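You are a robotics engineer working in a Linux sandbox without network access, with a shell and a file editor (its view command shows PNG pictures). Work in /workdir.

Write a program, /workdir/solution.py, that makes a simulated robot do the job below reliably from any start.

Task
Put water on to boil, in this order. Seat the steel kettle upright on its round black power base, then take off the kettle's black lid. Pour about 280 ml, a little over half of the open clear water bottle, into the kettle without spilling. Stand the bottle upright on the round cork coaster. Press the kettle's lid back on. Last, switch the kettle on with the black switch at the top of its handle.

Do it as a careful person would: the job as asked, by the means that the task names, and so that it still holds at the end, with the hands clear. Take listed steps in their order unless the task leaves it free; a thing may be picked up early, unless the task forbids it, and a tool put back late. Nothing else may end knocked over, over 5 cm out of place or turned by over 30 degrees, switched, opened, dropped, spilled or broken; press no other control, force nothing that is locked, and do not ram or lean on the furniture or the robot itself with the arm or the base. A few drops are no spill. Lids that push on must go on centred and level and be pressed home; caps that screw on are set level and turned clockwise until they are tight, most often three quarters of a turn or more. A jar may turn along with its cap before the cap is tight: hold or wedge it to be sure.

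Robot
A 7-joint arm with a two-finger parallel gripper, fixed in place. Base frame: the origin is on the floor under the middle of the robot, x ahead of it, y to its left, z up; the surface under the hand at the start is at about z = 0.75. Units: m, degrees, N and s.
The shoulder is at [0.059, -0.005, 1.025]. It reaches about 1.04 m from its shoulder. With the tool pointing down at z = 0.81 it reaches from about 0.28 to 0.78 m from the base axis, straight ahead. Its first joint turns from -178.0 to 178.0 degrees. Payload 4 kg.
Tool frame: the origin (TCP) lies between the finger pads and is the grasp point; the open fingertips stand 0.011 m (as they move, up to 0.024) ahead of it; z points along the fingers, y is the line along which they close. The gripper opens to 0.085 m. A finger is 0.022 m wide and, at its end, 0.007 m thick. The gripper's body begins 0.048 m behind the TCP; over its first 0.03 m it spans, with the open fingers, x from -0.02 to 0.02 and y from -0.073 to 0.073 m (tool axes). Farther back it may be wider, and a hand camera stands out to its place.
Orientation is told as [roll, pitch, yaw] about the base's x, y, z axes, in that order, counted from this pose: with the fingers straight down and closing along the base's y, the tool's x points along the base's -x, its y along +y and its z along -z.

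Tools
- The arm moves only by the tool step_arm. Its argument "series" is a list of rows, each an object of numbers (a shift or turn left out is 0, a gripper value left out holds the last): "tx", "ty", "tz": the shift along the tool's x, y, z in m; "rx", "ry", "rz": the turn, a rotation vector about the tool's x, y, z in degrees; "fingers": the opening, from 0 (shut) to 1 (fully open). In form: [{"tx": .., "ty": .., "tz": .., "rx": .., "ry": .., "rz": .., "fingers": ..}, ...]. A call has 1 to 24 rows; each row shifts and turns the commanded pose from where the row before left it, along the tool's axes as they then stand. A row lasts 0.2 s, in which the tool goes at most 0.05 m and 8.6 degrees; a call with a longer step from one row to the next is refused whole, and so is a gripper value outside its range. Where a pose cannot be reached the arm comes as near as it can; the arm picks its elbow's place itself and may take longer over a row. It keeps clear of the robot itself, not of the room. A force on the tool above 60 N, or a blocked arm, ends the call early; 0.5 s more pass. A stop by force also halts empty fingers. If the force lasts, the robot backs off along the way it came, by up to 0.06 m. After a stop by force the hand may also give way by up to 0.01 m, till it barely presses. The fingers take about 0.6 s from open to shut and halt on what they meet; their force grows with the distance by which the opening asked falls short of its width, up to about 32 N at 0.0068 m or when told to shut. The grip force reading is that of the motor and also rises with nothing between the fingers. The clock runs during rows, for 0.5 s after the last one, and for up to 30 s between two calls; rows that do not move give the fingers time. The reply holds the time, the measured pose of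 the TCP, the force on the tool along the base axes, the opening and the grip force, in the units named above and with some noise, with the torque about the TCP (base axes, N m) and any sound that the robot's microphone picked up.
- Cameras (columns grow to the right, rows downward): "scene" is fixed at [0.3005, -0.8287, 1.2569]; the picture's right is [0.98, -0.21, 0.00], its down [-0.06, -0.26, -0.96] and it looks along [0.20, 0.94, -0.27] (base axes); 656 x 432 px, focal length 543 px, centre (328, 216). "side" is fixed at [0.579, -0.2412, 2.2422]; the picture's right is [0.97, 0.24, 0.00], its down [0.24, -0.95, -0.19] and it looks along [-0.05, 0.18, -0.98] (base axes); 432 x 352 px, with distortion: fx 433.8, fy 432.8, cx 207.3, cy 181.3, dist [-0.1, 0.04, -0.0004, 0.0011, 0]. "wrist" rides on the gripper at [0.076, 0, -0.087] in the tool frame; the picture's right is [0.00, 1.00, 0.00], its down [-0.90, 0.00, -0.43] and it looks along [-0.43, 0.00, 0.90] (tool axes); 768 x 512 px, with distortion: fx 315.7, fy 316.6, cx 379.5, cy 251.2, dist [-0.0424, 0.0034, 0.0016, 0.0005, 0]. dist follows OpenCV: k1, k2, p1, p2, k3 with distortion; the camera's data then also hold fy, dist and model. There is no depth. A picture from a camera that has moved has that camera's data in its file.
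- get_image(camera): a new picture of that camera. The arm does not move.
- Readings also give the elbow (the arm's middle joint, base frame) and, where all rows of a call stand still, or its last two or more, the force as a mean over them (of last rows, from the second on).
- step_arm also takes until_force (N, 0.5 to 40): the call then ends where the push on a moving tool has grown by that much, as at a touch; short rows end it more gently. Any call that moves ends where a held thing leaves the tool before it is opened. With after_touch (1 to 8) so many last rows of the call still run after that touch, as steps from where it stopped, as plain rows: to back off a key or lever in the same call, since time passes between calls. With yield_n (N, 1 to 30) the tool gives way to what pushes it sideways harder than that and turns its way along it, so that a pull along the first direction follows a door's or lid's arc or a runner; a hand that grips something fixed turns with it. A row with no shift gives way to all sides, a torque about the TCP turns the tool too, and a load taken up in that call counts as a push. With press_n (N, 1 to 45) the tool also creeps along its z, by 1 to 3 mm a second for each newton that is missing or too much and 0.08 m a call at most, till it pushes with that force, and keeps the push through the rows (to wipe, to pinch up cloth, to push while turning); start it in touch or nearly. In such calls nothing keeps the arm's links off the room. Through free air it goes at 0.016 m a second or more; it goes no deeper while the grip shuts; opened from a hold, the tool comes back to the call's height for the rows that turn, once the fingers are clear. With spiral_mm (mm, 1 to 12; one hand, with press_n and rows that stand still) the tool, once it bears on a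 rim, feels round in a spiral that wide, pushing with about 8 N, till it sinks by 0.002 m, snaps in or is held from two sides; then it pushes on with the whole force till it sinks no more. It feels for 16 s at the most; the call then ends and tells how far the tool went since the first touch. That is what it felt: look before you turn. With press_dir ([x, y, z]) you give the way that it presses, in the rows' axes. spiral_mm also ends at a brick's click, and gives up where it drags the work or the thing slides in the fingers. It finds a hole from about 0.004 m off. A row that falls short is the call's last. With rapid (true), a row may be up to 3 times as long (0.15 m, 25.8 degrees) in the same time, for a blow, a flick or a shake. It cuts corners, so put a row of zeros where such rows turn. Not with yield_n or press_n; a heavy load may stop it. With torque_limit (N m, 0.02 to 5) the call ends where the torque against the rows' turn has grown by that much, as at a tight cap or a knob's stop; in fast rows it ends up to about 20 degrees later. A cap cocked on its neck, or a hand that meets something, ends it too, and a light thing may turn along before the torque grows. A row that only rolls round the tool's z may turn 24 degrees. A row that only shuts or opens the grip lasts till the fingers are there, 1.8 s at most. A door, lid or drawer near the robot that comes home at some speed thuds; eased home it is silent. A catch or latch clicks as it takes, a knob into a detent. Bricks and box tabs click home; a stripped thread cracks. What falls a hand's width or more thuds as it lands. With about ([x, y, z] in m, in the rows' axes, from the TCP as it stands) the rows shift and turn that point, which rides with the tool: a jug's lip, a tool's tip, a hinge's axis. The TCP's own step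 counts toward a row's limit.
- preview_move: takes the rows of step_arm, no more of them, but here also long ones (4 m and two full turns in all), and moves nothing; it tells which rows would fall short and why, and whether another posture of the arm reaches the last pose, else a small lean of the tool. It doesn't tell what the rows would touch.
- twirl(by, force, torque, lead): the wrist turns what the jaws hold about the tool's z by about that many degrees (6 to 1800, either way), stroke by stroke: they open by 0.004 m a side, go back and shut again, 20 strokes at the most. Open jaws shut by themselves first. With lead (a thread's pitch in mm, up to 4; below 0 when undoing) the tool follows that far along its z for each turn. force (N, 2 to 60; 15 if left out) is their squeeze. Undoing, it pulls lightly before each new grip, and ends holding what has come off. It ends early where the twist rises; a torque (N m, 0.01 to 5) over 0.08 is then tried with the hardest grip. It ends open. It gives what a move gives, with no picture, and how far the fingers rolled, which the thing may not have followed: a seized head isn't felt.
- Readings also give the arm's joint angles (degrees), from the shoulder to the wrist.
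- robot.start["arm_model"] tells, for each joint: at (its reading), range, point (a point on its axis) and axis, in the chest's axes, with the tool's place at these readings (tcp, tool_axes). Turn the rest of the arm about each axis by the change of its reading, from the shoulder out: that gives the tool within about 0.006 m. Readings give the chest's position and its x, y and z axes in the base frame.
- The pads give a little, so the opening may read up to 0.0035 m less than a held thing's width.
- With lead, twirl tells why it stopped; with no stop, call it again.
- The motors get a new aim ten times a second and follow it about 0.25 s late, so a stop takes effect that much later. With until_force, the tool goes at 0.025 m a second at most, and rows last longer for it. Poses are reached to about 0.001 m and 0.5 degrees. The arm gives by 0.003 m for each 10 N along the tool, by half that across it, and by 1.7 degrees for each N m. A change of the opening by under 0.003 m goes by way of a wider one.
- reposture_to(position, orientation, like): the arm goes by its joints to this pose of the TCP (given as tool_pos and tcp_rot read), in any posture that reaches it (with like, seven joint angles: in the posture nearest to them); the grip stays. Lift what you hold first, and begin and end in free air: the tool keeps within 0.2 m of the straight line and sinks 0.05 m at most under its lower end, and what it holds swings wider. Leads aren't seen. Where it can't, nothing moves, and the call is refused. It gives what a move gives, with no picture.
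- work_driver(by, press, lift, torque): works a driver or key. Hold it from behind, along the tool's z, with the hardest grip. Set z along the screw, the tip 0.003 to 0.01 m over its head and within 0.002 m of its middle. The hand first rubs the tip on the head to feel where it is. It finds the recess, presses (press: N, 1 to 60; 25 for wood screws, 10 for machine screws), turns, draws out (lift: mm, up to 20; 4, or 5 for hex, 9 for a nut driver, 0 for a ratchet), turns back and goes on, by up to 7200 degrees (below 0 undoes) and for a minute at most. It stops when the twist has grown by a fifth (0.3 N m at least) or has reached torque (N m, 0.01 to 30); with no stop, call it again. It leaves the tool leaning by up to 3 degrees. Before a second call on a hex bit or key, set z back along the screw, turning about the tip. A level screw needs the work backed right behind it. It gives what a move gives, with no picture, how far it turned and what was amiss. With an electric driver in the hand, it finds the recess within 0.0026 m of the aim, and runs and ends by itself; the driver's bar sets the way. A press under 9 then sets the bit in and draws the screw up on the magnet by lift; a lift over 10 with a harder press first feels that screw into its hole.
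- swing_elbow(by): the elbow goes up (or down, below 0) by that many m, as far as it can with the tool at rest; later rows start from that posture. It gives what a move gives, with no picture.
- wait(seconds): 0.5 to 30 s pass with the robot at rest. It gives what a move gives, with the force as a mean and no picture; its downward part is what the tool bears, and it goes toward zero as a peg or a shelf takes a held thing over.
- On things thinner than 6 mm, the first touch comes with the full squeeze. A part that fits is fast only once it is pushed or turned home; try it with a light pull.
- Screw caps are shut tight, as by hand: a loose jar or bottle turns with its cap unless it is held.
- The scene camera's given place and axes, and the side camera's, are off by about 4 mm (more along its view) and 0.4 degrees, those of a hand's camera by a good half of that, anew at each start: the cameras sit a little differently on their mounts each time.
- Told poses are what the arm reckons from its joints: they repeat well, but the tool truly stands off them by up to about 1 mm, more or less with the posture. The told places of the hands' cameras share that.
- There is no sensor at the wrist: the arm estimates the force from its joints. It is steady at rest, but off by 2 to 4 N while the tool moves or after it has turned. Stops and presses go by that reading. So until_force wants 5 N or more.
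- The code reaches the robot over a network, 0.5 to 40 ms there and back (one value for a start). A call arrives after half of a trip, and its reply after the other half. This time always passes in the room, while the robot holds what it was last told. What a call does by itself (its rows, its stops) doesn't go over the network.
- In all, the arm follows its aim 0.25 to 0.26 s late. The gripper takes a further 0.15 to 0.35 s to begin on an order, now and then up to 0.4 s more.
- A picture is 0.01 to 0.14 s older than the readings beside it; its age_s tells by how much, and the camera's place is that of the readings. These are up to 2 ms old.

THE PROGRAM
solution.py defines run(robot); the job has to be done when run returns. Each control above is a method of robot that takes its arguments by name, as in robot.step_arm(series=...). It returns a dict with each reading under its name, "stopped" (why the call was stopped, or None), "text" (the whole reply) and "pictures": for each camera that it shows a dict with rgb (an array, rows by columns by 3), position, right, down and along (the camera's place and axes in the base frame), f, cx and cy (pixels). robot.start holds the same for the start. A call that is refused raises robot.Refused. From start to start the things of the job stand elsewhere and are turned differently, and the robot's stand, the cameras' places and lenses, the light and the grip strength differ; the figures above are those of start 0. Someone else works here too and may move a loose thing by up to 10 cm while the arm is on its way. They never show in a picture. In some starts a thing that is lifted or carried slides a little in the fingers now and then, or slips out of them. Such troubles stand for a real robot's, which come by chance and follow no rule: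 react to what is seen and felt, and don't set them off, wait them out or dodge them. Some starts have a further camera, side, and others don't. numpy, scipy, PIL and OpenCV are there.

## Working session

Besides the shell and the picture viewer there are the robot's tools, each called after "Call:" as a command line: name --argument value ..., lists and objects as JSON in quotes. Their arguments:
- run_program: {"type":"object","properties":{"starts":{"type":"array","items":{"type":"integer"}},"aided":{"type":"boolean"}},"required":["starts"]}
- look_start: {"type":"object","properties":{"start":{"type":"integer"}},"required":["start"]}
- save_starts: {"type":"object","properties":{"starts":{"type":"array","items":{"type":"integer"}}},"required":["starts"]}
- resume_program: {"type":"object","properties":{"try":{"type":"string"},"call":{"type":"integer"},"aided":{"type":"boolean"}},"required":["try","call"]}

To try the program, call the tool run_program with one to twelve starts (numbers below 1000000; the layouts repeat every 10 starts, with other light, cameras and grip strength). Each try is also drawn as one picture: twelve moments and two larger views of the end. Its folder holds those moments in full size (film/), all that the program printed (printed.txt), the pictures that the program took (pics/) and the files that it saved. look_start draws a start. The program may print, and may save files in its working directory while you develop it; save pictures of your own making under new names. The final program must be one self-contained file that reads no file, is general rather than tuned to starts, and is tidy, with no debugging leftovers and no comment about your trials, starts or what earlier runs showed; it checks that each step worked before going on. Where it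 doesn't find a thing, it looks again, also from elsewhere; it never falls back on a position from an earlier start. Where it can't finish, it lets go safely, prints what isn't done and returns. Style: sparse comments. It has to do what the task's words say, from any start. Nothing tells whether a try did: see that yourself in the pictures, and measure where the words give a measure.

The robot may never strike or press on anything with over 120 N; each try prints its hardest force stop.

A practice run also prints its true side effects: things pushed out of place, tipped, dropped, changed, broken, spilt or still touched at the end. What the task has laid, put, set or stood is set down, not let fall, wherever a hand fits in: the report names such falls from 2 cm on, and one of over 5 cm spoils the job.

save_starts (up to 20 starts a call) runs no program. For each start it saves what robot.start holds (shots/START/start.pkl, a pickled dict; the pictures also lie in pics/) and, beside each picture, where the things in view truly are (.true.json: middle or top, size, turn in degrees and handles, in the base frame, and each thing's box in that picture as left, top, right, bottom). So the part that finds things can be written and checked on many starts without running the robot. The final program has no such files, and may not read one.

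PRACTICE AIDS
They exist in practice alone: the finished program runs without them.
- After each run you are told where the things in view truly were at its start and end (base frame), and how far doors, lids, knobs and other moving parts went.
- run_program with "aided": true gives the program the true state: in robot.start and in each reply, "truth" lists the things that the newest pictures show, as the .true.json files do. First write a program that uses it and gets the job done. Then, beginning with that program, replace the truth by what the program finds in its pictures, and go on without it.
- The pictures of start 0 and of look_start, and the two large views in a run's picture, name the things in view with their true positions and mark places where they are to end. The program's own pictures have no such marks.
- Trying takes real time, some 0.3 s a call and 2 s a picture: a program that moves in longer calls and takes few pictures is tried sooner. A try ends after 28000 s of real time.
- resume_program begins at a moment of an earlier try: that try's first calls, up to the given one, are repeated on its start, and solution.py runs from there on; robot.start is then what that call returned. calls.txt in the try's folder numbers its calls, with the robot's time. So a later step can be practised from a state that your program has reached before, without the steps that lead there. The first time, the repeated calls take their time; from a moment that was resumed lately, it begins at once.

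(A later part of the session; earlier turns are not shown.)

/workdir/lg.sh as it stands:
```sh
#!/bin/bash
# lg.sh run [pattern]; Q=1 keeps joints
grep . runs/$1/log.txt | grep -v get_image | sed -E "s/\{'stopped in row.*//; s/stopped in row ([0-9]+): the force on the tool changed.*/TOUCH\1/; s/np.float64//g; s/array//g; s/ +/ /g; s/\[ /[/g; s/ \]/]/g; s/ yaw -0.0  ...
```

Call:
run_program --starts '[115,120,121,122,123,124,126,127,128,129]' --aided true

```text
start 115: the program ran to its end; ended at 359 s after 227 calls; force stops 0; side effects: none; picture: runs/022_start115/film.png
truly, at the start (base frame, m): steel kettle middle [0.545, 0.243, 0.839], turned 151.0 degrees; kettle base top [0.805, -0.001, 0.763], turned 5.0 degrees; water bottle middle [0.771, -0.349, 0.854], turned 27.0 degrees; coaster top [0.389, -0.191, 0.756], turned -153.0 degrees; kettle switch middle [0.487, 0.275, 0.93], turned to 0.0 degrees (shut 0.0, open 14.0)
truly, at the end (base frame, m): steel kettle middle [0.779, 0.006, 0.852], turned 165.0 degrees; water bottle middle [0.389, -0.194, 0.86], turned 102.0 degrees; coaster top [0.389, -0.191, 0.756], turned -153.0 degrees; kettle switch middle [0.715, 0.024, 0.939], turned to 14.0 degrees (shut 0.0, open 14.0); kettle lid middle [0.803, 0.0, 0.925], turned 165.0 degrees; kettle base middle [0.805, -0.001, 0.761], turned 82.0 degrees; kettle cord middle [0.94, 0.017, 0.76]; bottle cap middle [0.64, -0.21, 0.757], turned -90.0 degrees; white curtain middle [0.999, 0.086, 1.351], its own corners [[0.984, 0.437, 0.752], [1.069, -0.299, 0.751], [1.021, -0.213, 1.964], [0.979, 0.399, 1.965]], 5% lying open; socket lead middle [1.025, -0.177, 0.865]
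truly, parts that move: kettle switch turns from 0 (shut) to 14 (open) degrees: 0 at the start, 0 to 14 on the way, 14 at the end; sundries drawer slides from 0 (shut) to 310 (open) mm: 0 at the start, 0 to 0 on the way, 0 at the end
The water's level does not show; the amount is judged by the bottle's tilt.
Setback: no safe way within reach was found.
END t 359.3 calls 227 switch 14.0

start 120: the program ran to its end; ended at 546 s after 261 calls; force stops 0; side effects: none; picture: runs/022_start120/film.png
truly, at the start (base frame, m): steel kettle middle [0.661, 0.225, 0.839], turned 20.0 degrees; kettle base top [0.557, 0.003, 0.763], turned -155.0 degrees; water bottle middle [0.695, -0.211, 0.854], turned -24.0 degrees; coaster top [0.39, -0.017, 0.756], turned 99.0 degrees; kettle switch middle [0.723, 0.248, 0.93], turned to 0.0 degrees (shut 0.0, open 14.0)
truly, at the end (base frame, m): steel kettle middle [0.663, 0.21, 0.839], turned -11.0 degrees; kettle base top [0.557, 0.003, 0.763], turned -155.0 degrees; water bottle middle [0.695, -0.211, 0.854], turned -24.0 degrees; coaster top [0.39, -0.017, 0.756], turned 99.0 degrees; kettle switch middle [0.728, 0.198, 0.93], turned to -0.0 degrees (shut 0.0, open 14.0); kettle lid middle [0.638, 0.215, 0.912], turned -11.0 degrees
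truly, parts that move: kettle switch turns from 0 (shut) to 14 (open) degrees: 0 at the start, 0 to 0 on the way, -0 at the end
Setback: the kettle was not where it had been seen.
Setback: the kettle was not where it had been seen.
Setback: the kettle was not where it had been seen.
Setback: the kettle was not where it had been seen.
Setback: the kettle was not where it had been seen.
Setback: the kettle was not where it had been seen.
Not done: seating the kettle on its base; taking off the lid; pouring the water; standing the bottle on the coaster; pressing the lid back on; switching the kettle on
END t 545.6 calls 261 switch -0.0

start 121: the program ran to its end; ended at 320 s after 204 calls; force stops 0; side effects: none; picture: runs/022_start121/film.png
truly, at the start (base frame, m): steel kettle middle [0.557, 0.095, 0.839], turned 148.0 degrees; kettle base top [0.833, 0.102, 0.763], turned 167.0 degrees; water bottle middle [0.689, -0.306, 0.854], turned -54.0 degrees; coaster top [0.296, 0.047, 0.756], turned -152.0 degrees; kettle switch middle [0.501, 0.13, 0.93], turned to 0.0 degrees (shut 0.0, open 14.0)
truly, at the end (base frame, m): steel kettle middle [0.807, 0.109, 0.852], turned 165.0 degrees; water bottle middle [0.295, 0.037, 0.86], turned 53.0 degrees; coaster top [0.296, 0.047, 0.756], turned -152.0 degrees; kettle switch middle [0.744, 0.126, 0.939], turned to 14.0 degrees (shut 0.0, open 14.0); kettle lid middle [0.832, 0.103, 0.925], turned 165.0 degrees; kettle base middle [0.833, 0.102, 0.761], turned -116.0 degrees; white curtain middle [0.999, 0.086, 1.351], its own corners [[0.984, 0.437, 0.752], [1.069, -0.299, 0.751], [1.021, -0.213, 1.964], [0.979, 0.399, 1.965]], 5% lying open; kettle cord middle [0.919, -0.035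, 0.76]; white tray middle [0.726, 0.429, 0.758], turned -88.0 degrees; face cloth middle [0.724, 0.442, 0.764], its own corners [[0.589, 0.396, 0.773], [0.591, 0.487, 0.773], [0.853, 0.486, 0.77], [0.85, 0.394, 0.767]], 36% lying open
truly, parts that move: kettle switch turns from 0 (shut) to 14 (open) degrees: 0 at the start, 0 to 14 on the way, 14 at the end; cutlery drawer slides from 0 (shut) to 310 (open) mm: 0 at the start, 0 to 0 on the way, 0 at the end
About 294 ml are poured.
Setback: the arm stopped: stopped in row 8: the held thing left the tool; the commanded pose is now the measured one.
END t 319.5 calls 204 switch 14.0

start 122: the program ran to its end; ended at 267 s after 168 calls; force stops 0; side effects: none; picture: runs/022_start122/film.png
truly, at the start (base frame, m): steel kettle middle [0.472, 0.077, 0.839], turned 51.0 degrees; kettle base top [0.654, 0.001, 0.763], turned 81.0 degrees; water bottle middle [0.73, -0.296, 0.854], turned 161.0 degrees; coaster top [0.296, -0.026, 0.756], turned -11.0 degrees; kettle switch middle [0.513, 0.129, 0.93], turned to 0.0 degrees (shut 0.0, open 14.0); kettle lid middle [0.456, 0.058, 0.912], turned 51.0 degrees
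truly, at the end (base frame, m): steel kettle middle [0.661, 0.029, 0.852], turned 75.0 degrees; water bottle middle [0.294, -0.023, 0.86], turned 88.0 degrees; coaster top [0.296, -0.026, 0.756], turned -11.0 degrees; kettle switch middle [0.678, 0.093, 0.939], turned to 14.0 degrees (shut 0.0, open 14.0); kettle lid middle [0.654, 0.005, 0.925], turned 74.0 degrees; kettle base middle [0.654, 0.001, 0.761], turned 158.0 degrees; kettle cord middle [0.779, -0.034, 0.776]; white curtain middle [0.949, 0.036, 1.351], its own corners [[0.934, 0.387, 0.752], [1.019, -0.349, 0.751], [0.971, -0.263, 1.964], [0.929, 0.349, 1.965]], 5% lying open; white tray middle [0.676, 0.379, 0.758], turned -88.0 degrees; face cloth middle [0.674, 0.392, 0.764], its own corners [[0.539, 0.346, 0.773], [0.541, 0.437, 0.773], [0.803, 0.436, 0.77], [0.8, 0.344, 0.767]], 36% lying open
truly, parts that move: kettle switch turns from 0 (shut) to 14 (open) degrees: 0 at the start, 0 to 14 on the way, 14 at the end
About 302 ml are poured.
END t 266.6 calls 168 switch 14.0

start 123: the program ran to its end; ended at 302 s after 187 calls; force stops 0; side effects: none; picture: runs/022_start123/film.png
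truly, at the start (base frame, m): steel kettle middle [0.56, 0.127, 0.839], turned 90.0 degrees; kettle base top [0.714, 0.091, 0.763], turned 166.0 degrees; water bottle middle [0.645, -0.14, 0.854], turned -72.0 degrees; coaster top [0.442, -0.242, 0.756], turned -70.0 degrees; kettle switch middle [0.56, 0.193, 0.93], turned to 0.0 degrees (shut 0.0, open 14.0); kettle lid middle [0.56, 0.102, 0.912], turned 90.0 degrees; coaster middle [0.442, -0.242, 0.753], turned -70.0 degrees
truly, at the end (base frame, m): steel kettle middle [0.69, 0.097, 0.852], turned 165.0 degrees; water bottle middle [0.444, -0.237, 0.86], turned 168.0 degrees; coaster top [0.442, -0.242, 0.756], turned -70.0 degrees; kettle switch middle [0.626, 0.114, 0.939], turned to 14.0 degrees (shut 0.0, open 14.0); kettle lid middle [0.714, 0.091, 0.925], turned 165.0 degrees; kettle base middle [0.714, 0.091, 0.761], turned -117.0 degrees; white tray middle [0.726, 0.379, 0.758], turned -88.0 degrees; kettle cord middle [0.84, -0.086, 0.769]; face cloth middle [0.724, 0.392, 0.764], its own corners [[0.589, 0.346, 0.773], [0.591, 0.437, 0.773], [0.853, 0.436, 0.77], [0.85, 0.344, 0.767]], 36% lying open
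truly, parts that move: kettle switch turns from 0 (shut) to 14 (open) degrees: 0 at the start, 0 to 14 on the way, 14 at the end; cutlery drawer slides from 0 (shut) to 310 (open) mm: 0 at the start, 0 to 0 on the way, 0 at the end; right wardrobe door turns from 0 (shut) to 86 (open) degrees: 0 at the start, 0 to 0 on the way, 0 at the end
About 305 ml are poured.
END t 302.3 calls 187 switch 14.0

start 124: the program ran to its end; ended at 268 s after 174 calls; force stops 0; side effects: none; picture: runs/022_start124/film.png
truly, at the start (base frame, m): steel kettle middle [0.644, 0.242, 0.839], turned 85.0 degrees; kettle base top [0.668, -0.015, 0.763], turned -20.0 degrees; water bottle middle [0.649, -0.271, 0.854], turned 173.0 degrees; coaster top [0.298, -0.078, 0.756], turned -96.0 degrees; kettle switch middle [0.65, 0.308, 0.93], turned to 0.0 degrees (shut 0.0, open 14.0); kettle lid middle [0.642, 0.217, 0.912], turned 85.0 degrees
truly, at the end (base frame, m): steel kettle middle [0.68, 0.01, 0.852], turned 60.0 degrees; water bottle middle [0.296, -0.075, 0.86], turned 112.0 degrees; coaster top [0.298, -0.078, 0.756], turned -96.0 degrees; kettle switch middle [0.713, 0.067, 0.939], turned to 14.0 degrees (shut 0.0, open 14.0); kettle lid middle [0.667, -0.012, 0.925], turned 59.0 degrees; kettle base middle [0.668, -0.015, 0.761], turned 57.0 degrees; kettle cord middle [0.856, 0.019, 0.76]; white curtain middle [0.949, 0.136, 1.351], its own corners [[0.934, 0.487, 0.752], [1.019, -0.249, 0.751], [0.971, -0.163, 1.964], [0.929, 0.449, 1.965]], 5% lying open; socket lead middle [0.975, -0.127, 0.865]; bottle cap middle [0.59, -0.16, 0.757], turned -90.0 degrees
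truly, parts that move: kettle switch turns from 0 (shut) to 14 (open) degrees: 0 at the start, 0 to 14 on the way, 14 at the end; cutlery drawer slides from 0 (shut) to 310 (open) mm: 0 at the start, 0 to 0 on the way, 0 at the end
Setback: a move was refused: it found no way there; nothing moved.
About 307 ml are poured.
END t 268.1 calls 173 switch 14.0

start 126: the program ran to its end; ended at 297 s after 189 calls; force stops 0; side effects: none; picture: runs/022_start126/film.png
truly, at the start (base frame, m): steel kettle middle [0.51, 0.177, 0.839], turned 90.0 degrees; kettle base top [0.654, 0.196, 0.763], turned 150.0 degrees; water bottle middle [0.569, -0.049, 0.854], turned 132.0 degrees; coaster top [0.375, 0.012, 0.756], turned -156.0 degrees; kettle switch middle [0.51, 0.243, 0.93], turned to 0.0 degrees (shut 0.0, open 14.0)
truly, at the end (base frame, m): steel kettle middle [0.629, 0.201, 0.852], turned 165.0 degrees; water bottle middle [0.375, 0.009, 0.86], turned 156.0 degrees; coaster top [0.375, 0.012, 0.756], turned -156.0 degrees; kettle switch middle [0.566, 0.218, 0.939], turned to 14.0 degrees (shut 0.0, open 14.0); kettle lid middle [0.653, 0.195, 0.925], turned 165.0 degrees; kettle base middle [0.654, 0.196, 0.761], turned -133.0 degrees; white tray middle [0.676, 0.429, 0.758], turned -88.0 degrees; face cloth middle [0.674, 0.442, 0.764], its own corners [[0.539, 0.396, 0.773], [0.541, 0.487, 0.773], [0.803, 0.486, 0.77], [0.8, 0.394, 0.767]], 36% lying open; coaster middle [0.375, 0.012, 0.753], turned -156.0 degrees; kettle cord middle [0.773, -0.004, 0.776]
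truly, parts that move: kettle switch turns from 0 (shut) to 14 (open) degrees: 0 at the start, 0 to 14 on the way, 14 at the end; right wardrobe door turns from 0 (shut) to 86 (open) degrees: 0 at the start, 0 to 0 on the way, 0 at the end; sundries drawer slides from 0 (shut) to 310 (open) mm: 0 at the start, 0 to 0 on the way, 0 at the end
About 306 ml are poured.
END t 297.4 calls 189 switch 14.0

start 127: the program ran to its end; ended at 302 s after 163 calls; force stops 0; side effects: none; picture: runs/022_start127/film.png
truly, at the start (base frame, m): steel kettle middle [0.47, 0.264, 0.839], turned 40.0 degrees; kettle base top [0.744, 0.02, 0.763], turned 99.0 degrees; water bottle middle [0.664, -0.299, 0.854], turned -86.0 degrees; coaster top [0.313, -0.086, 0.756], turned -166.0 degrees; kettle switch middle [0.521, 0.307, 0.93], turned to 0.0 degrees (shut 0.0, open 14.0); kettle lid middle [0.451, 0.248, 0.912], turned 40.0 degrees
truly, at the end (base frame, m): steel kettle middle [0.722, 0.001, 0.852], turned -135.0 degrees; kettle base top [0.744, 0.02, 0.763], turned 99.0 degrees; water bottle middle [0.311, -0.076, 0.86], turned -140.0 degrees; coaster top [0.313, -0.086, 0.756], turned -166.0 degrees; kettle switch middle [0.675, -0.046, 0.943], turned to -0.0 degrees (shut 0.0, open 14.0)
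truly, parts that move: kettle switch turns from 0 (shut) to 14 (open) degrees: 0 at the start, 0 to 0 on the way, -0 at the end
Setback: the arm stopped: stopped in row 8: the held thing left the tool; the commanded pose is now the measured one.
About 279 ml are poured.
Setback: no safe way within reach was found.
Setback: no safe way within reach was found.
Setback: no safe way within reach was found.
Setback: no safe way within reach was found.
Setback: no safe way within reach was found.
Setback: no safe way within reach was found.
Not done: pressing the lid back on; switching the kettle on
END t 301.7 calls 163 switch -0.0

start 128: the program ran to its end; ended at 349 s after 221 calls; force stops 0; side effects: none; picture: runs/022_start128/film.png
truly, at the start (base frame, m): steel kettle middle [0.616, 0.09, 0.839], turned 149.0 degrees; kettle base top [0.806, -0.034, 0.763], turned 10.0 degrees; water bottle middle [0.541, -0.118, 0.854], turned -108.0 degrees; coaster top [0.353, -0.279, 0.756], turned 153.0 degrees; kettle switch middle [0.56, 0.124, 0.93], turned to 0.0 degrees (shut 0.0, open 14.0); coaster middle [0.353, -0.279, 0.753], turned 153.0 degrees
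truly, at the end (base frame, m): steel kettle middle [0.783, -0.048, 0.852], turned -151.0 degrees; water bottle middle [0.355, -0.276, 0.86], turned -108.0 degrees; coaster top [0.353, -0.279, 0.756], turned 153.0 degrees; kettle switch middle [0.726, -0.08, 0.939], turned to 14.0 degrees (shut 0.0, open 14.0); kettle lid middle [0.805, -0.035, 0.925], turned -150.0 degrees; kettle base middle [0.806, -0.035, 0.761], turned 87.0 degrees; socket lead middle [0.975, -0.227, 0.865]; kettle cord middle [0.916, -0.023, 0.76]; bottle cap middle [0.59, -0.26, 0.757], turned -90.0 degrees; white curtain middle [0.949, 0.036, 1.351], its own corners [[0.934, 0.387, 0.752], [1.019, -0.349, 0.751], [0.971, -0.263, 1.964], [0.929, 0.349, 1.965]], 5% lying open
truly, parts that move: kettle switch turns from 0 (shut) to 14 (open) degrees: 0 at the start, 0 to 14 on the way, 14 at the end; cutlery drawer slides from 0 (shut) to 310 (open) mm: 0 at the start, 0 to 0 on the way, 0 at the end; sundries drawer slides from 0 (shut) to 310 (open) mm: 0 at the start, 0 to 0 on the way, 0 at the end
Setback: no safe way within reach was found.
About 302 ml are poured.
END t 349.4 calls 221 switch 14.0

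start 129: the program ran to its end; ended at 262 s after 170 calls; force stops 0; side effects: none; picture: runs/022_start129/film.png
truly, at the start (base frame, m): steel kettle middle [0.602, 0.217, 0.839], turned 93.0 degrees; kettle base top [0.754, -0.004, 0.763], turned 105.0 degrees; water bottle middle [0.75, -0.208, 0.854], turned -138.0 degrees; coaster top [0.301, -0.099, 0.756], turned -85.0 degrees; kettle switch middle [0.598, 0.283, 0.93], turned to 0.0 degrees (shut 0.0, open 14.0)
truly, at the end (base frame, m): steel kettle middle [0.728, 0.004, 0.852], turned 165.0 degrees; water bottle middle [0.302, -0.104, 0.86], turned -23.0 degrees; coaster top [0.301, -0.099, 0.756], turned -85.0 degrees; kettle switch middle [0.664, 0.021, 0.939], turned to 14.0 degrees (shut 0.0, open 14.0); kettle lid middle [0.752, -0.002, 0.925], turned 165.0 degrees; kettle base middle [0.754, -0.004, 0.761], turned -178.0 degrees; kettle cord middle [0.821, 0.016, 0.765]; bottle cap middle [0.59, -0.16, 0.757], turned -90.0 degrees; socket lead middle [0.975, -0.127, 0.865]; white curtain middle [0.949, 0.136, 1.351], its own corners [[0.934, 0.487, 0.752], [1.019, -0.249, 0.751], [0.971, -0.163, 1.964], [0.929, 0.449, 1.965]], 5% lying open; mug middle [0.515, -0.3, 0.797], turned -125.0 degrees
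truly, parts that move: kettle switch turns from 0 (shut) to 14 (open) degrees: 0 at the start, 0 to 14 on the way, 14 at the end; sundries drawer slides from 0 (shut) to 310 (open) mm: 0 at the start, 0 to 0 on the way, 0 at the end
Setback: the arm stopped: stopped in row 11: the held thing left the tool; the commanded pose is now the measured one.
About 303 ml are poured.
END t 261.7 calls 170 switch 14.0
```

```bash
cd /workdir && ./lg.sh 022_start120 'obs|==|plan|Setb' | head -24; echo; ./lg.sh 022_start127 'obs|==|plan|Setb|grip|stance|left' | cut -c1-130 | sed -n '18,75p'
```

```text
== survey t=0
 plan cost .40 of 7 cpu .0 {}
 obs kettle [1v .19/27 ..16.. 1v .66/98] [.6346 .2141 .75] yaw 20.2 ERR [-.6 -1.5 .] dyaw .2 tt 0
 obs base [1v .97/60 1v .97/60] [.5569 .003 .75] ERR [-.1 -. .]
 obs bottle [1v .92/24 1v .96/25] [.6932 -.2108 .75] ERR [-1.8 .2 .5] tt 0
 obs coaster [1v 1.00/64 1v 1.00/64] [.3904 -.0165 .75] ERR [.4 .5 .]
== seat_kettle t=7.0
 plan cost 2.18 of 192 cpu .6 {grasp: 90/58, , height: .865, spot: [. . .013] yaw -45.0}
 plan cost 2.04 of 314 cpu .9 {grasp: 90/58, , height: .865, spot: [. . .013] yaw -45.0}
 plan cost 3.80 of 288 cpu .8 {grasp: -90/58, , height: .865, spot: [. . .013] yaw 45.0}
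 plan cost 2.41 of 270 cpu .7 {grasp: 90/58, , height: .865, spot: [. . .013] yaw -45.0}
 plan cost 2.60 of 276 cpu .8 {grasp: -90/58, , height: .865, spot: [. . .013] yaw 45.0}
 plan cost 2.91 of 97 cpu .4 {grasp: 90/58, , height: .865, spot: [. . .013] yaw 180.0}
 plan cost 3.25 of 96 cpu .4 {grasp: -90/58, , height: .865, spot: [. . .013] yaw 180.0}
== twist_kettle t=7.0
 plan cost 2.16 of 13 cpu .1 {grasp: 180/15, }
 obs kettle [1v .92/199 ..7.. 3v .80/319] [.6337 .2147 .75] yaw 20.1 ERR [-1.5 -.8 .] dyaw .1 tt 0
 obs kettle [1v .78/245 ..7.. 3v .81/454] [.6333 .215 .75] yaw 19.8 ERR [-1.9 -.5 .] dyaw -.2 tt 0
 obs kettle [1v .76/237 ..7.. 1v .75/234] [.6336 .2146 .75] yaw -10.6 ERR [-2.4 -.7 .] dyaw .4 tt 0
 plan cost 3.27 of 105 cpu .4 {grasp: 90/58, , height: .865, spot: [. . .013] yaw -45.0}
 obs kettle [1v .75/119 ..12.. 2v .70/326] [.6342 .2137 .75] yaw -9.9 ERR [-1.8 -1.5 .] dyaw 1.1 tt 0
 obs kettle False [1v .50/277 ..17.. 3v .13/57] [.6342 .2137 .75] yaw -9.9 ERR [-1.8 -1.5 .] dyaw 1.1 tt 0
 plan cost .34 of 7 cpu .0 {}
 obs kettle [1v .80/121 ..7.. 3v .72/443] [.6339 .2141 .75] yaw -10.2 ERR [-2.1 -1.2 .] dyaw .8 tt 0

 plan cost 3.92 of 107 cpu .4 {grasp: 90/58, , height: .865, spot: [. . .013] yaw -60.0}
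 obs kettle [1v .76/116 ..12.. 2v .73/229] [.449 .2461 .75] yaw 10.2 ERR [-.9 -.1 .] dyaw .2 tt 0
 obs kettle False [1v .49/265 ..22.. 3v .10/59] [.449 .2461 .75] yaw 10.2 ERR [-.9 -.1 .] dyaw .2 tt 0
 plan cost .37 of 6 cpu .0 {}
 obs kettle [1v .97/77 ..7.. 3v .76/297] [.4488 .2459 .75] yaw 10.2 ERR [-1.1 -.3 .] dyaw .2 tt 0
 plan cost 2.64 of 234 cpu .8 {grasp: 90/58, , height: .865, spot: [. . .013] yaw -135.0}
 obs kettle [1v .76/118 ..7.. 3v .73/284] [.4501 .2457 .75] yaw 11.0 ERR [.2 -.6 .] dyaw 1.0 tt 0
 obs kettle False [1v .52/279 ..22.. 3v .16/64] [.4501 .2457 .75] yaw 11.0 ERR [.2 -.6 .] dyaw 1.0 tt 0
 plan cost .40 of 5 cpu .0 {}
 obs kettle [1v .97/77 ..7.. 3v .78/250] [.4487 .2459 .75] yaw 10.4 ERR [-1.2 -.3 .] dyaw .4 tt 0
 plan cost 2.40 of 243 cpu .7 {grasp: 90/58, , height: .865, spot: [. . .013] yaw -135.0}
 obs kettle [1v .76/123 ..7.. 3v .75/293] [.4498 .2458 .75] yaw 10.9 ERR [-.1 -.5 .] dyaw .9 tt 0
 obs kettle [1v .53/287 ..23.. 1v .53/288] [.4498 .2458 .75] yaw 10.9 ERR [-.1 -.5 .] dyaw .9 tt 0
 grip kettle [1v .70/179 1v .79/202] slid [-1.7 .8 2.3] rot [-. . -1.] tilt .2 ERR [.9 .8 -2.8] dyaw -.0 tt 0
 grip kettle [1v .80/207 1v .83/216] slid [-1.4 .9 2.3] rot [.1 .5 -.8] tilt .6 ERR [.3 .5 -2.] dyaw .1 tt 0
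 plan cost 1.06 of 15 cpu .1 {grasp: 90/58, height: .865, spot: [. . .013] yaw -135.0}
 grip kettle [1v .89/247 1v .92/258] slid [-.4 -.7 3.4] rot [-4.5 .4 .2] tilt 4.4 ERR [-.7 1.1 -1.5] dyaw -.1 tt 5
 obs base [1v .85/56 ..3.. 3v .79/135] [.7397 .0209 .75] ERR [-4.3 .9 .]
 grip kettle [1v .90/251 1v .95/265] slid [-.1 -.6 3.3] rot [-4.4 .3 .2] tilt 5.0 ERR [-1. .3 -3.2] dyaw .1 tt 5
 obs base [1v .00/0 ..5.. 1v .00/0] [.7397 .0209 .75] ERR [-4.3 .9 .]
 grip kettle [1v .91/253 1v .95/268] slid [-. -1. 3.6] rot [-4.5 .3 .4] tilt .4 ERR [-.7 1.3 -3.3] dyaw .2 tt 0
 obs kettle False [1v .45/238 ..27.. 3v .09/44] [.7406 .0204 .763] yaw -135.2 ERR [.1 -.1 .] dyaw -.2 tt 0
 obs kettle [1v .90/139 ..7.. 1v .88/136] [.7372 .0245 .763] yaw -132.8 ERR [-3.2 4. .] dyaw 2.2 tt 0
 stance kettle [1v .89/140 1v .91/142] [.739 .0222 .7587] yaw -134.6 tilt .6 ERR [-1.5 1.7 -4.3] dyaw .4 tt 0
== open_kettle t=131.5
 plan cost 1.26 of 7 cpu .0 {}
 plan cost 4.16 of 1091 cpu 1.6 {grasp: 180/22, , height: .865, spot: [.66 .224 .75] yaw -90.0}
 obs kettle [1v .93/178 ..7.. 2v .75/260] [.7414 .0204 .763] yaw -135.8 ERR [.9 -.1 .] dyaw -.8 tt 0
 obs kettle [1v .88/170 ..7.. 3v .76/413] [.7414 .0203 .763] yaw -135.5 ERR [1. -.1 .] dyaw -.5 tt 0
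 grip lid [1v .98/79 1v .98/79] slid [-.3 -.3 1.9] rot [. . -.1] tilt .3 ERR [.4 -.4 -1.7] dyaw -.2 tt 0
 grip lid [1v 1.00/104 1v 1.00/104] slid [.1 -.3 2.1] rot [. -. -.1] tilt .3 ERR [.6 .2 -1.4] dyaw -.2 tt 0
 plan cost 1.33 of 38 cpu .1 {grasp: 180/22, height: .865, spot: [.66 .224 .75] yaw -90.0}
 grip lid [1v 1.00/69 1v 1.00/69] slid [-.2 -.3 2.] rot [.1 -.3 -.1] tilt .3 ERR [.7 .6 -1.3] dyaw .5 tt 1
 #87 t172.9 step8 p[.6601 .221 1.0189] F[-4.3 -5.3 -1.6] w0.0000/32 T[.693 .352 .779]/-41/3 thud stopped in row 8: the held thing 
Setback: the arm stopped: stopped in row 8: the held thing left the tool; the commanded pose is now the measured one.
== recover t=172.9
== find_astray t=178.3
 plan cost 1.92 of 8 cpu .0 {}
 obs lid [1v .00/0 ..12.. 1v .88/56] [.6912 .3529 .75] yaw -35.9 ERR [-.8 -.6 .] dyaw 4.1 tt 0
== open_kettle t=192.8
 plan cost 1.01 of 7 cpu .0 {}
 obs open kettle [1v .97/125 ..7.. 1v .97/125] [.7399 .0212 .763] yaw -134.9 ERR [-1.6 .8 .] dyaw .1 tt 0
 obs bottle [1v 1.00/27 ..3.. 3v 1.00/54] [.661 -.2968 .75] ERR [-3. 2.2 .5] tt 0
 obs coaster [1v 1.00/15 ..5.. 1v 1.00/15] [.3115 -.0853 .75] ERR [-1.5 .7 .]
== pour t=195.1
 plan cost 4.73 of 238 cpu 3.6 {grasp: -60/65, , aim: ((-88.3577604842766), 90), rise: .99, height: .99, spot: [. . .006] yaw -105
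 obs bottle [1v 1.00/38 ..3.. 3v 1.00/65] [.6626 -.297 .75] ERR [-1.4 2. .5] tt 0
 obs bottle [1v .54/37 ..3.. 3v .62/82] [.6622 -.2973 .75] ERR [-1.8 1.7 .5] tt 0
 grip bottle [1v .38/68 1v .72/125] slid [-2.2 -.9 4.9] rot [-. . .] tilt .2 ERR [.1 .8 -3.8] tt 0
 grip bottle [1v .79/133 1v .94/157] slid [-2.2 -.9 5.2] rot [.3 1.3 .] tilt 1.4 ERR [.1 1.1 -3.5] tt 0
 plan cost 3.90 of 42 cpu .3 {grasp: -60/65, aim: ((-103.3577604842766), 90), rise: .99, height: .99, spot: [. . .006] yaw -105.0}
 grip bottle [1v .79/133 1v .97/163] slid [-2.2 -.9 6.2] rot [.7 1.3 -.] tilt .3 ERR [-.2 1.3 -4.7] tt 2
 obs open kettle [1v .76/80 ..7.. 2v .76/173] [.7382 .0237 .763] yaw -133.1 ERR [-3.3 3.2 .] dyaw 1.9 tt 0
 grip bottle [1v .83/140 1v .99/166] slid [-2.2 -.9 6.7] rot [.4 1.1 -.] tilt 39.9 ERR [1. 2.2 -3.7] tt 39
 obs open kettle [1v 1.00/46 ..7.. 3v .74/201] [.738 .0237 .763] yaw -133.0 ERR [-3.4 3.3 .] dyaw 2.0 tt 0
 grip bottle [1v .83/143 1v .86/148] slid [-2.2 -.9 8.3] rot [-.3 . -.] tilt 88.3 ERR [3.7 3.1 -1.2] tt 88
 grip bottle [1v .96/165 1v .99/171] slid [-2.2 -.9 6.8] rot [.1 . -.] tilt .3 ERR [2.5 .6 -5.2] tt 0
== stand_bottle t=254.7
```

```bash
cd /workdir && cat sh.py; grep -B2 -m1 'observe kettle False' runs/022_start120/log.txt | cut -c1-100; grep -B4 'observe kettle False' runs/022_start127/log.txt | grep step | cut -c1-100;  grep -c 'False' runs/022*/log.txt
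```

```text
# sh.py run:n:thing[:camera] ... overlays of the true pose
from rp import *
ims=[]
for a in sys.argv[1:]:
    name,n,th,*c=a.split(':');r=Run(name);th=TH[th.replace('_',' ')];c=c[0] if c else 'wrist'
    e=[e for e in r.log if e['n']==int(n) and e['thing']==th.name][0];j=r.job(e)
    v=j.scene.view_of(th,c)
    ims.append(overlay(r.pic(c),v,moved(th.shape,e['true'][th.name]),th.tint,size=int(os.environ.get('S',560)),box_=None if os.environ.get('Z') else 'all'))
mont(ims,'v/a.png',int(os.environ.get('C',3)))
  #21 get_image scene
  #22 get_image side
 observe kettle False [1v 0.50/277 ..17.. 3v 0.13/57] [0.6342 0.2137 0.75  ] yaw -9.9 tilt 0.0 ERR [
  #21 t52.6 step8 p[0.56   0.2075 0.8642] F[2.5 3.  1.9] w0.0328/0 q[ -7  57  -3  81 -53  77 131] T[
  #31 t74.6 step8 p[0.5617 0.2092 0.8643] F[2.9 3.6 2. ] w0.0328/0 q[-27  67 -46  79 -18  61 107] T[
  #65 t126.7 step7 p[ 0.6268 -0.0089  0.8721] F[1.2 1.  3.8] w0.0328/0 q[  -9   64  -55  114  -64 -1
runs/022_start115/log.txt:0
runs/022_start120/log.txt:24
runs/022_start121/log.txt:0
runs/022_start122/log.txt:0
runs/022_start123/log.txt:0
runs/022_start124/log.txt:0
runs/022_start126/log.txt:0
runs/022_start127/log.txt:3
runs/022_start128/log.txt:0
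runs/022_start129/log.txt:0
```

```bash
cd /workdir && cat viz.py | head -40; S=760 C=2 python3 sh.py 022_start120:19:kettle 022_start127:65:kettle
```

```text
from main import *
import pickle,glob,time,json
from lib0 import rmat
from mont import load,mont,g
NOM=shift(0.0757,0,-0.0879)@turn(y=-25.48)@turn(z=90)
def overlay(pic,v,shape,tint,size=600,reach=0.002,box_=None,gam=0.55):
    P,n=v.outline(shape);uv=v.project(P);P2,n2,uv2,_=v.edges(shape,tint,reach)
    h,w=v.grey.shape
    ok=(uv[:,0]>0)&(uv[:,0]<w)&(uv[:,1]>0)&(uv[:,1]<h)
    if box_ is None and ok.any():
        lo=np.maximum(uv[ok].min(0)-15,0).astype(int);hi=np.minimum(uv[ok].max(0)+15,[w,h]).astype(int)
    elif box_ is None or box_=='all': lo,hi=np.array([0,0]),np.array([w,h])
    else: lo,hi=np.array(box_[:2]),np.array(box_[2:])
    S=size/max(hi-lo)
    im=255*(pic['rgb'][:,:,::-1]/255.)**gam;im[...,0]+=50*(1-v.clear)
    im=np.clip(im,0,255)[lo[1]:hi[1],lo[0]:hi[0]].astype(np.uint8)
    im=cv2.resize(im,None,fx=S,fy=S,interpolation=cv2.INTER_CUBIC)
    for U,c in ((uv[ok],(0,0,255)),(uv2,(0,255,0))):
        for u in U: cv2.circle(im,tuple(((u-lo+.5)*S).astype(int)),1,c,-1)
    return im
```

View /workdir/v/a.png

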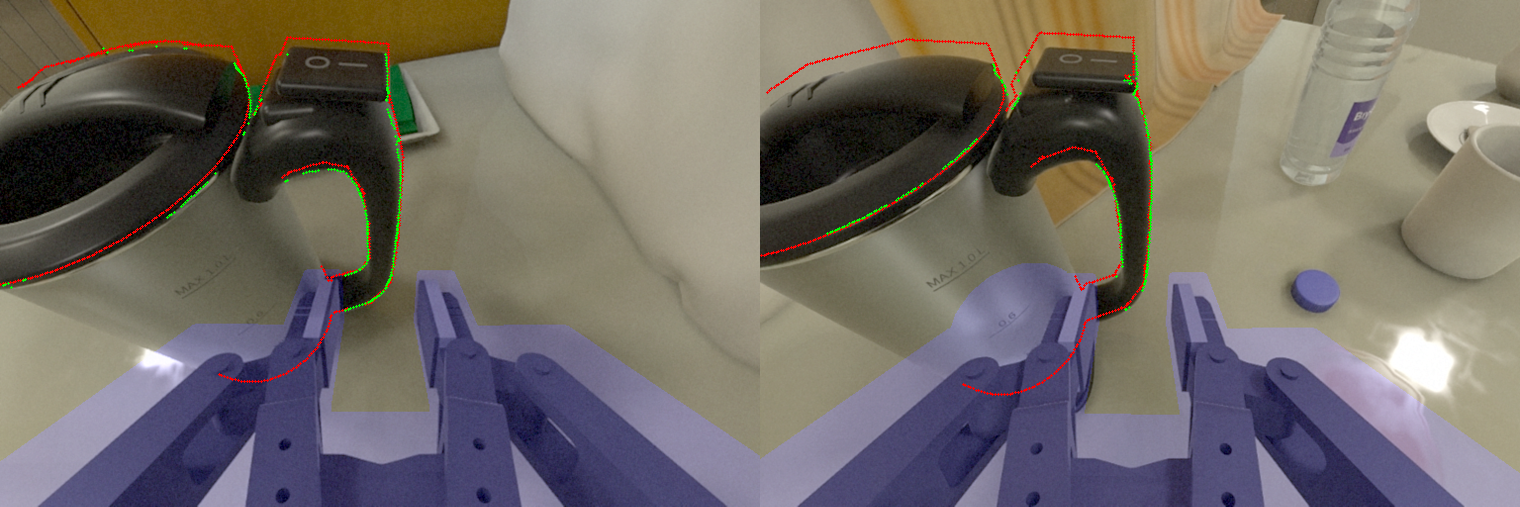

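```bash
cd /workdir && for d in runs/021* runs/022*; do echo "${d:5} $(grep -m1 'calib wrist' $d/log.txt | cut -c13-) K$(grep -m1 'grip kettle' $d/log.txt | grep -o 'ERR \[[^]]*\]' | cut -c4-) S$(grep -m1 'stance' $d/log.txt | grep -o 'ERR \[[^]]*\]'| cut -c4-) L$(grep -m1 'grip lid' $d/log.txt | grep -o 'ERR \[[^]]*\]'| cut -c4-) B$(grep -m1 'grip bottle' $d/log.txt | grep -o 'ERR \[[^]]*\]'| cut -c4-)"; done | sed -E 's/ +/ /g; s/\[ /[/g; s/ \]/]/g'
```

```text
021_start100 [0.9 -1.2 0.5] [-0.04 0.15 -0.08] K [1.6 0.4 -3.5] S [1.6 2.8 0.9] L [-1.3 -0.4 -1.3] B [-0.3 -2. 0.]
021_start111 [-0.1 2.2 3.] [-0.04 0.29 -0.09] K [-0.4 0.5 -1.2] S [0.6 -2.1 -1.5] L [0.2 -0. -1.2] B [0.4 0.6 -1.6]
021_start112 [-2.7 2.1 3.1] [-0.16 0.32 -0.09] K [0.2 2. 1.9] S [-0.4 -0.3 0.7] L [1.1 0.4 2.1] B [1.8 0.5 1.6]
021_start113 [-1.6 -0.4 -2.7] [-0.26 -0.17 0.29] K [-0.7 1.1 -1.4] S [-2.7 -9.9 1.3] L [0.1 0.7 0.4] B [1.6 -0.9 -1.2]
021_start114 [1.4 -0.2 0.9] [0.07 -0.04 -0.16] K [-0. 0.3 -2.3] S [-2. 1.8 -3.4] L [-0. 1.3 -1.9] B [0.6 -0.2 -2.7]
021_start115 [-2.7 0.5 0.8] [0.12 0.1 0.04] K [-1.9 2.9 -0.8] S [0.1 -1.8 -1.7] L [-0.6 1.1 -0.4] B [0.1 0. -1.8]
021_start116 [0.9 0.4 -3.5] [0.08 -0.24 0.09] K [1. 0.3 -2.4] S [0.4 -1.6 -1.4] L [-1. -0.2 -0.2] B [2.6 1.6 -2.7]
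021_start117 [-1.5 -0.1 -4.6] [-0. 0.19 -0.06] K [0.6 1.7 -1.6] S [0.3 1. -1.4] L [-0.7 0.9 -1.] B [2.8 -4.2 -2.8]
021_start118 [2.6 -0.6 3.4] [-0.14 0.13 -0.16] K [0.6 1.5 0.4] S [-0.4 -2.7 0.5] L [0.8 0. 1.4] B [-0. -0.9 1.6]
021_start119 [1.2 0.1 0.9] [-0.05 -0.03 -0.13] K [0.6 0.4 -1.8] S [0.9 -1. -0.9] L [0.8 0.1 0.4] B [2.1 1.2 -2.1]
022_start115 [-3.1 -0.6 1.7] [-0. 0.14 0.02] K [-0.1 0.8 -1.2] S [0.9 0.5 -1.1] L [-0.8 1.6 -1.] B [1.3 -0.7 -1.5]
022_start120 [-1.4 0. 0.3] [-0.09 0.15 -0.1] K S L B
022_start121 [0.2 2.4 1.3] [-0.28 -0.16 0.04] K [-1.3 0.2 -0.7] S [0.2 -0.2 0.3] L [-0.1 0.6 0.4] B [1. -0.7 0.7]
022_start122 [-1. -0. 0.7] [-0.09 0.05 -0.04] K [1.8 1. -1.9] S [1.4 0.6 -1.6] L [-0.5 1.3 -1.2] B [2.1 0.4 -1.8]
022_start123 [1.7 0.3 -0.8] [-0.21 -0.02 0.36] K [-0.7 -1.3 -1.2] S [0.9 1. -1.] L [1.3 0.5 -0.7] B [3.1 0.4 -0.5]
022_start124 [0. 0.3 -3.4] [-0.33 0.03 0.2] K [0.1 2.6 -1.1] S [-1.7 1.3 -0.5] L [0.3 1.8 0.1] B [0.9 0.4 -0.1]
022_start126 [-0.9 -1.2 4.1] [0.09 -0.06 -0.11] K [-2.3 1.7 -2.3] S [-0.7 -0.6 -2.] L [-0.7 0.5 -1.4] B [1.5 2. -2.8]
022_start127 [1.6 -0.6 -1.5] [0.07 0.02 0.01] K [0.9 0.8 -2.8] S [-1.5 1.7 -4.3] L [0.4 -0.4 -1.7] B [0.1 0.8 -3.8]
022_start128 [-0.5 0.3 0.2] [-0.03 0.12 -0.09] K [-1. -1.9 -0.4] S [0.6 0.3 0.1] L [0.3 -1. 0.3] B [-0. -2.8 0.3]
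022_start129 [-0.6 1.2 -1.1] [0.15 0.08 -0.03] K [0.5 1.3 -2.4] S [-0.8 -0.1 -2.5] L [-0.1 0.6 -1.] B [2.8 0.7 -2.6]
```

```bash
cd /workdir && ./lg.sh 022_start127 | sed -n '/== close_kettle/,$p' | head -12; echo; Q=1 W=190 ./lg.sh 022_start128 | grep -B12 -A3 'Setback'; echo;  Q=1 W=190 ./lg.sh 022_start124 | grep -B4 -A6 'Setback'; echo; Q=1 W=190 ./lg.sh 022_start115 | sed -n '/== pour/,/== recover/p' | grep -v 'w0.08'; cat t25.py
```

```text
== close_kettle t=279.1
 plan cost 1.25 of 7 cpu .0 {}
 #146 t285.9 repo0 p[.499 .0157 1.2001] F[2.3 3. 2.8] w0.0848/0 T[.311 -.076 .86]/-140/0 
 obs open kettle [1v .97/126 ..7.. 3v .73/197] [.738 .0237 .763] yaw -132.9 ERR [-3.4 3.3 .] dyaw 2.1 tt 0
 obs lid [1v .80/52 ..7.. 3v .79/131] [.6915 .3529 .75] yaw -34.7 ERR [-.5 -.4 .] dyaw 5.3 tt 0
Setback: no safe way within reach was found.
== recover t=285.9
 #148 t288.0 step3 p[.499 .0157 1.2001] F[2.6 2.8 2.] w0.0848/0 T[.311 -.076 .86]/-140/0 
== close_kettle t=288.0
 plan cost .96 of 7 cpu .0 {}
 #149 t288.8 repo0 p[.499 .0157 1.2002] F[2.7 3. 2.5] w0.0848/0 T[.311 -.076 .86]/-140/0 
 obs open kettle [1v .97/126 ..7.. 3v .85/258] [.7402 .0212 .763] yaw -134.8 ERR [-1.2 .7 .] dyaw .2 tt 0

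 plan cost 4.73 of 157 cpu 3.3 {grasp: -105/65, posture: ([42, 56, 50, 59, 22, 99, -105]), aim: ((-92.36469000238782), 90), rise: .99, height: .99, spot: [. . .006] yaw -120.0}
 #89 t148.3 repo0 p[.5639 -.0374 1.0704] F[-1.2 .2 -4.3] w0.0495/0 q[41 56 49 59 23 100 -105] T[.687 .082 .776]/-120/0 
 #90 t149.4 step1 p[.5639 -.0375 1.0704] F[-1. .4 -4.1] w0.0851/0 q[41 56 49 59 23 100 -105] T[.687 .082 .776]/-120/0 
 obs bottle [1v 1.00/38 ..3.. 3v .99/84] [.541 -.1191 .75] ERR [. -1.1 .5] tt 0
 #92 t151.6 step7 p[.5629 -.0384 .8935] F[-.7 -.5 -3.6] w0.0851/0 q[41 69 45 67 16 86 -119] T[.687 .082 .776]/-120/0 
 obs bottle [1v 1.00/69 ..3.. 3v .99/128] [.5413 -.1195 .75] ERR [.3 -1.5 .5] tt 0
 #94 t153.1 step4 p[.5577 -.057 .8849] F[-.7 -.2 -3.5] w0.0851/0 q[41 68 45 70 16 82 -119] T[.541 -.118 .854]/-108/0 
 #95 t155.1 step7 p[.5416 -.1164 .8561] F[-.1 . -5.8] w0.0851/0 q[39 69 46 79 17 72 -120] T[.541 -.118 .854]/-108/0 
 #96 t157.2 step6 p[.5418 -.116 .8569] F[-.4 -1.2 -1.9] w0.0561/14 q[39 69 46 79 17 72 -121] T[.541 -.118 .854]/-108/0 
 grip bottle [1v .96/166 1v .97/168] slid [-1.9 -.4 1.2] rot [. . -.] tilt .2 ERR [-. -2.8 .3] tt 0
 #98 t158.9 step5 p[.5422 -.1156 .8759] F[-.8 -.2 -5.7] w0.0554/13 q[39 67 47 79 18 73 -120] T[.541 -.119 .855]/-105/0 
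 grip bottle [1v .11/20 ..47.. 1v .39/56] slid [-1.8 -.4 20.4] rot [-. .7 -.] tilt .7 ERR [.5 -1.1 -1.] tt 0
Setback: no safe way within reach was found.
== recover t=158.9
 #100 t162.2 step7 p[.5427 -.1165 .9164] F[-1.2 -.8 -9.6] w0.0554/14 q[40 64 48 79 19 75 -117] T[.541 -.12 .895]/-105/0 
 plan cost 1.58 of 13 cpu .1 {grasp: -105/65, height: .865, spot: [.632 -.056 .75] yaw -60.0}

== survey t=0
 plan cost 1.18 of 7 cpu .0 {posture: ([-65, -11, -50, 94, -18, 59, 17])}
Setback: a move was refused: it found no way there; nothing moved.
== recover t=0
 #1 t1.3 step3 p[.3748 .0367 1.1957] F[. .1 -.5] w0.0853/0 q[-59 21 -98 76 22 105 147] 
== survey t=1.3
 plan cost 1.59 of 7 cpu .0 {posture: ([-30, -7, -25, 94, -7, 57, 6])}
 #2 t9.1 repo0 p[.5003 -.0003 1.2003] F[4.1 -4.3 .5] w0.0853/0 q[-32 -7 -26 94 -7 58 7] 
 obs kettle [1v .25/36 ..6.. 1v .75/120] [.6433 .2147 .75] yaw 84.8 ERR [1.7 .1 .] dyaw -.2 tt 0

== pour t=136.4
 plan cost 3.19 of 208 cpu 3.3 {grasp: -30/65, posture: ([-5, 27, 25, 104, 11, -15, -22]), aim: ((104.97321587642742), -90), rise: .865, height: .865, spot: [. . .006] yaw -105.0}
 #84 t145.2 repo0 p[.6976 -.3062 1.0695] F[-.8 2. .6] w0.0504/0 q[-7 27 22 104 8 -15 -18] T[.63 .223 .776]/-180/0 
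 obs bottle [1v 1.00/38 ..3.. 3v 1.00/64] [.7715 -.3482 .75] ERR [.5 .8 .5] tt 0
 obs bottle [1v .99/69 ..3.. 3v .78/104] [.771 -.348 .75] ERR [. 1. .5] tt 0
 #91 t154.2 step6 p[.768 -.3467 .8559] F[-2.1 3.1 1.] w0.0576/21 q[-10 58 23 94 3 -34 -23] T[.771 -.349 .854]/27/0 
 grip bottle [1v .94/166 1v 1.00/178] slid [-2.3 .4 1.9] rot [. . .] tilt .4 ERR [1.3 -.7 -1.5] tt 0
 #93 t155.9 step5 p[.7682 -.3466 .8758] F[.6 2.9 -5.] w0.0576/21 q[-10 56 23 94 4 -32 -23] T[.771 -.349 .874]/27/0 
 grip bottle [1v 1.00/189 1v 1.00/189] slid [-2.3 .4 2.] rot [.1 .1 -.] tilt .4 ERR [1.5 -.6 -1.7] tt 0
 plan cost 2.86 of 6 cpu .3 {grasp: -30/65, aim: ((104.97321587642742), -90), rise: .865, height: .865, spot: [. . .006] yaw -90.0}
 #95 t158.3 step7 p[.7669 -.3479 .9732] F[.6 1.9 -4.7] w0.0576/20 q[-12 44 21 93 9 -21 -23] T[.77 -.35 .972]/27/0 
 #96 t161.4 step13 p[.831 -.1151 .9727] F[-.3 .8 -5.4] w0.0576/20 q[-30 47 -16 87 71 -26 -42] T[.835 -.115 .971]/72/0 
 #97 t162.6 step3 p[.8299 -.1144 .9766] F[-1.3 1.3 -5.3] w0.0576/21 q[-30 47 -16 86 72 -26 -43] T[.834 -.114 .975]/72/1 
 grip bottle [1v .96/185 1v 1.00/192] slid [-2.3 .4 1.7] rot [-.2 .4 .] tilt .2 ERR [1.1 .5 -1.6] tt 1
 obs open kettle [1v 1.00/86 ..7.. 2v .81/132] [.8035 .002 .763] yaw 166.1 ERR [-1. 3.1 .] dyaw 1.1 tt 0
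 #99 t166.2 step12 p[.826 -.1055 .9779] F[-.8 2.3 -4.9] w0.0576/21 q[-2 44 15 99 24 -38 16] T[.83 -.106 .977]/65/39 
 grip bottle [1v .99/190 1v .99/190] slid [-2.3 .4 1.6] rot [.4 .4 -.] tilt 39.2 ERR [1.7 -.4 -1.3] tt 39
 obs open kettle [1v 1.00/28 ..8.. 3v .77/144] [.8034 .0019 .763] yaw 166.3 ERR [-1.1 3.1 .] dyaw 1.3 tt 0
 #101 t172.5 step24 p[.8292 -.1151 .9603] F[1.2 1.4 -3.2] w0.0576/21 q[15 60 36 103 -2 -61 51] T[.833 -.116 .96]/30/80 
 #102 t177.8 step24 p[.8298 -.1146 .9671] F[3.7 3.6 -2.4] w0.0576/21 q[17 63 40 103 -6 -65 57] T[.834 -.115 .967]/17/89 
 #103 t183.1 step24 p[.8298 -.1147 .9674] F[3.6 2.2 -1.2] w0.0576/21 q[17 63 40 103 -6 -65 57] T[.834 -.115 .967]/17/89 
 grip bottle [1v .76/145 1v .77/147] slid [-2.3 .4 2.2] rot [.7 .5 -.] tilt 88.6 ERR [1.9 -2. .8] tt 89
 #105 t185.5 step8 p[.8262 -.105 .9782] F[1.1 2.5 -2.3] w0.0576/21 q[-1 45 16 99 23 -39 18] T[.83 -.105 .977]/65/41 
 #106 t188.0 step10 p[.8288 -.1132 .9768] F[.3 1.1 -1.] w0.0576/21 q[-30 47 -16 87 70 -26 -41] T[.832 -.113 .975]/72/1 
 #107 t190.1 wait0 p[.8289 -.113 .9772] F[.2 1.5 -1.8] w0.0576/21 q[-30 47 -16 87 72 -26 -42] T[.833 -.112 .976]/72/0 
 grip bottle [1v .95/175 1v 1.00/188] slid [-2.3 .5 1.6] rot [-.3 .4 .] tilt .9 ERR [1.1 -.1 -1.9] tt 0
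 #109 t191.4 step3 p[.8285 -.1132 1.0077] F[.3 3.8 -2.6] w0.0576/20 q[-31 44 -17 86 79 -24 -51] T[.832 -.113 1.006]/72/0 
 #110 t193.4 wait0 p[.8284 -.113 1.0068] F[1.3 3.1 -2.7] w0.0576/20 q[-31 44 -17 86 79 -24 -51] T[.832 -.112 1.005]/72/0 
 grip bottle [1v .95/175 1v 1.00/190] slid [-2.3 .5 1.7] rot [-.3 .4 .] tilt .9 ERR [1.6 -.1 -1.4] tt 0
 #112 t194.7 step3 p[.8286 -.1128 1.0369] F[.3 3. -1.4] w0.0576/20 q[-30 42 -17 84 87 -24 -61] T[.832 -.112 1.035]/72/0 
 #113 t196.7 wait0 p[.8286 -.1128 1.0368] F[.2 2.3 -1.5] w0.0576/21 q[-30 42 -17 84 87 -24 -61] T[.832 -.112 1.035]/72/0 
 grip bottle [1v .97/179 1v 1.00/184] slid [-2.3 .5 1.8] rot [-.2 .3 .] tilt .8 ERR [1.8 .1 -1.5] tt 0
 #115 t198.0 step3 p[.8283 -.113 1.0672] F[.6 2.6 -4.4] w0.0576/20 q[-29 39 -15 82 95 -25 -71] T[.832 -.113 1.066]/72/0 
The waters level does not show; the amount is judged by the bottles tilt.
== stand_bottle t=198.0
Setback: no safe way within reach was found.
== recover t=198.0
from rp import *
r=Run('021_start112');ims=[]
e=[e for e in r.log if e['n']==150 and e['kind']=='grip'][0];j=r.job(e);sc=j.scene
A=j.arm.pose@inverse(sc.grip);V=[sc.view_of(KETTLE,c) for c in ('wrist','scene','side')]
sc.observe_grip();B=j.arm.pose@inverse(sc.grip)
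for P in (A,B):
    for vs in (V[:1],V,V[1:2]):
        f=refine(vs,KETTLE,P,KETTLE.play,.004,sc.grip[:3,3]);print(len(vs),round(f.share,2),f.count,err(KETTLE,f.pose,e))
    ims+=[overlay(r.pic(c),v,moved(KETTLE.shape,P),'black',size=s) for c,v,s in zip(('wrist','scene'),V,(700,450))]
mont(ims,'v/a.png',2)
```

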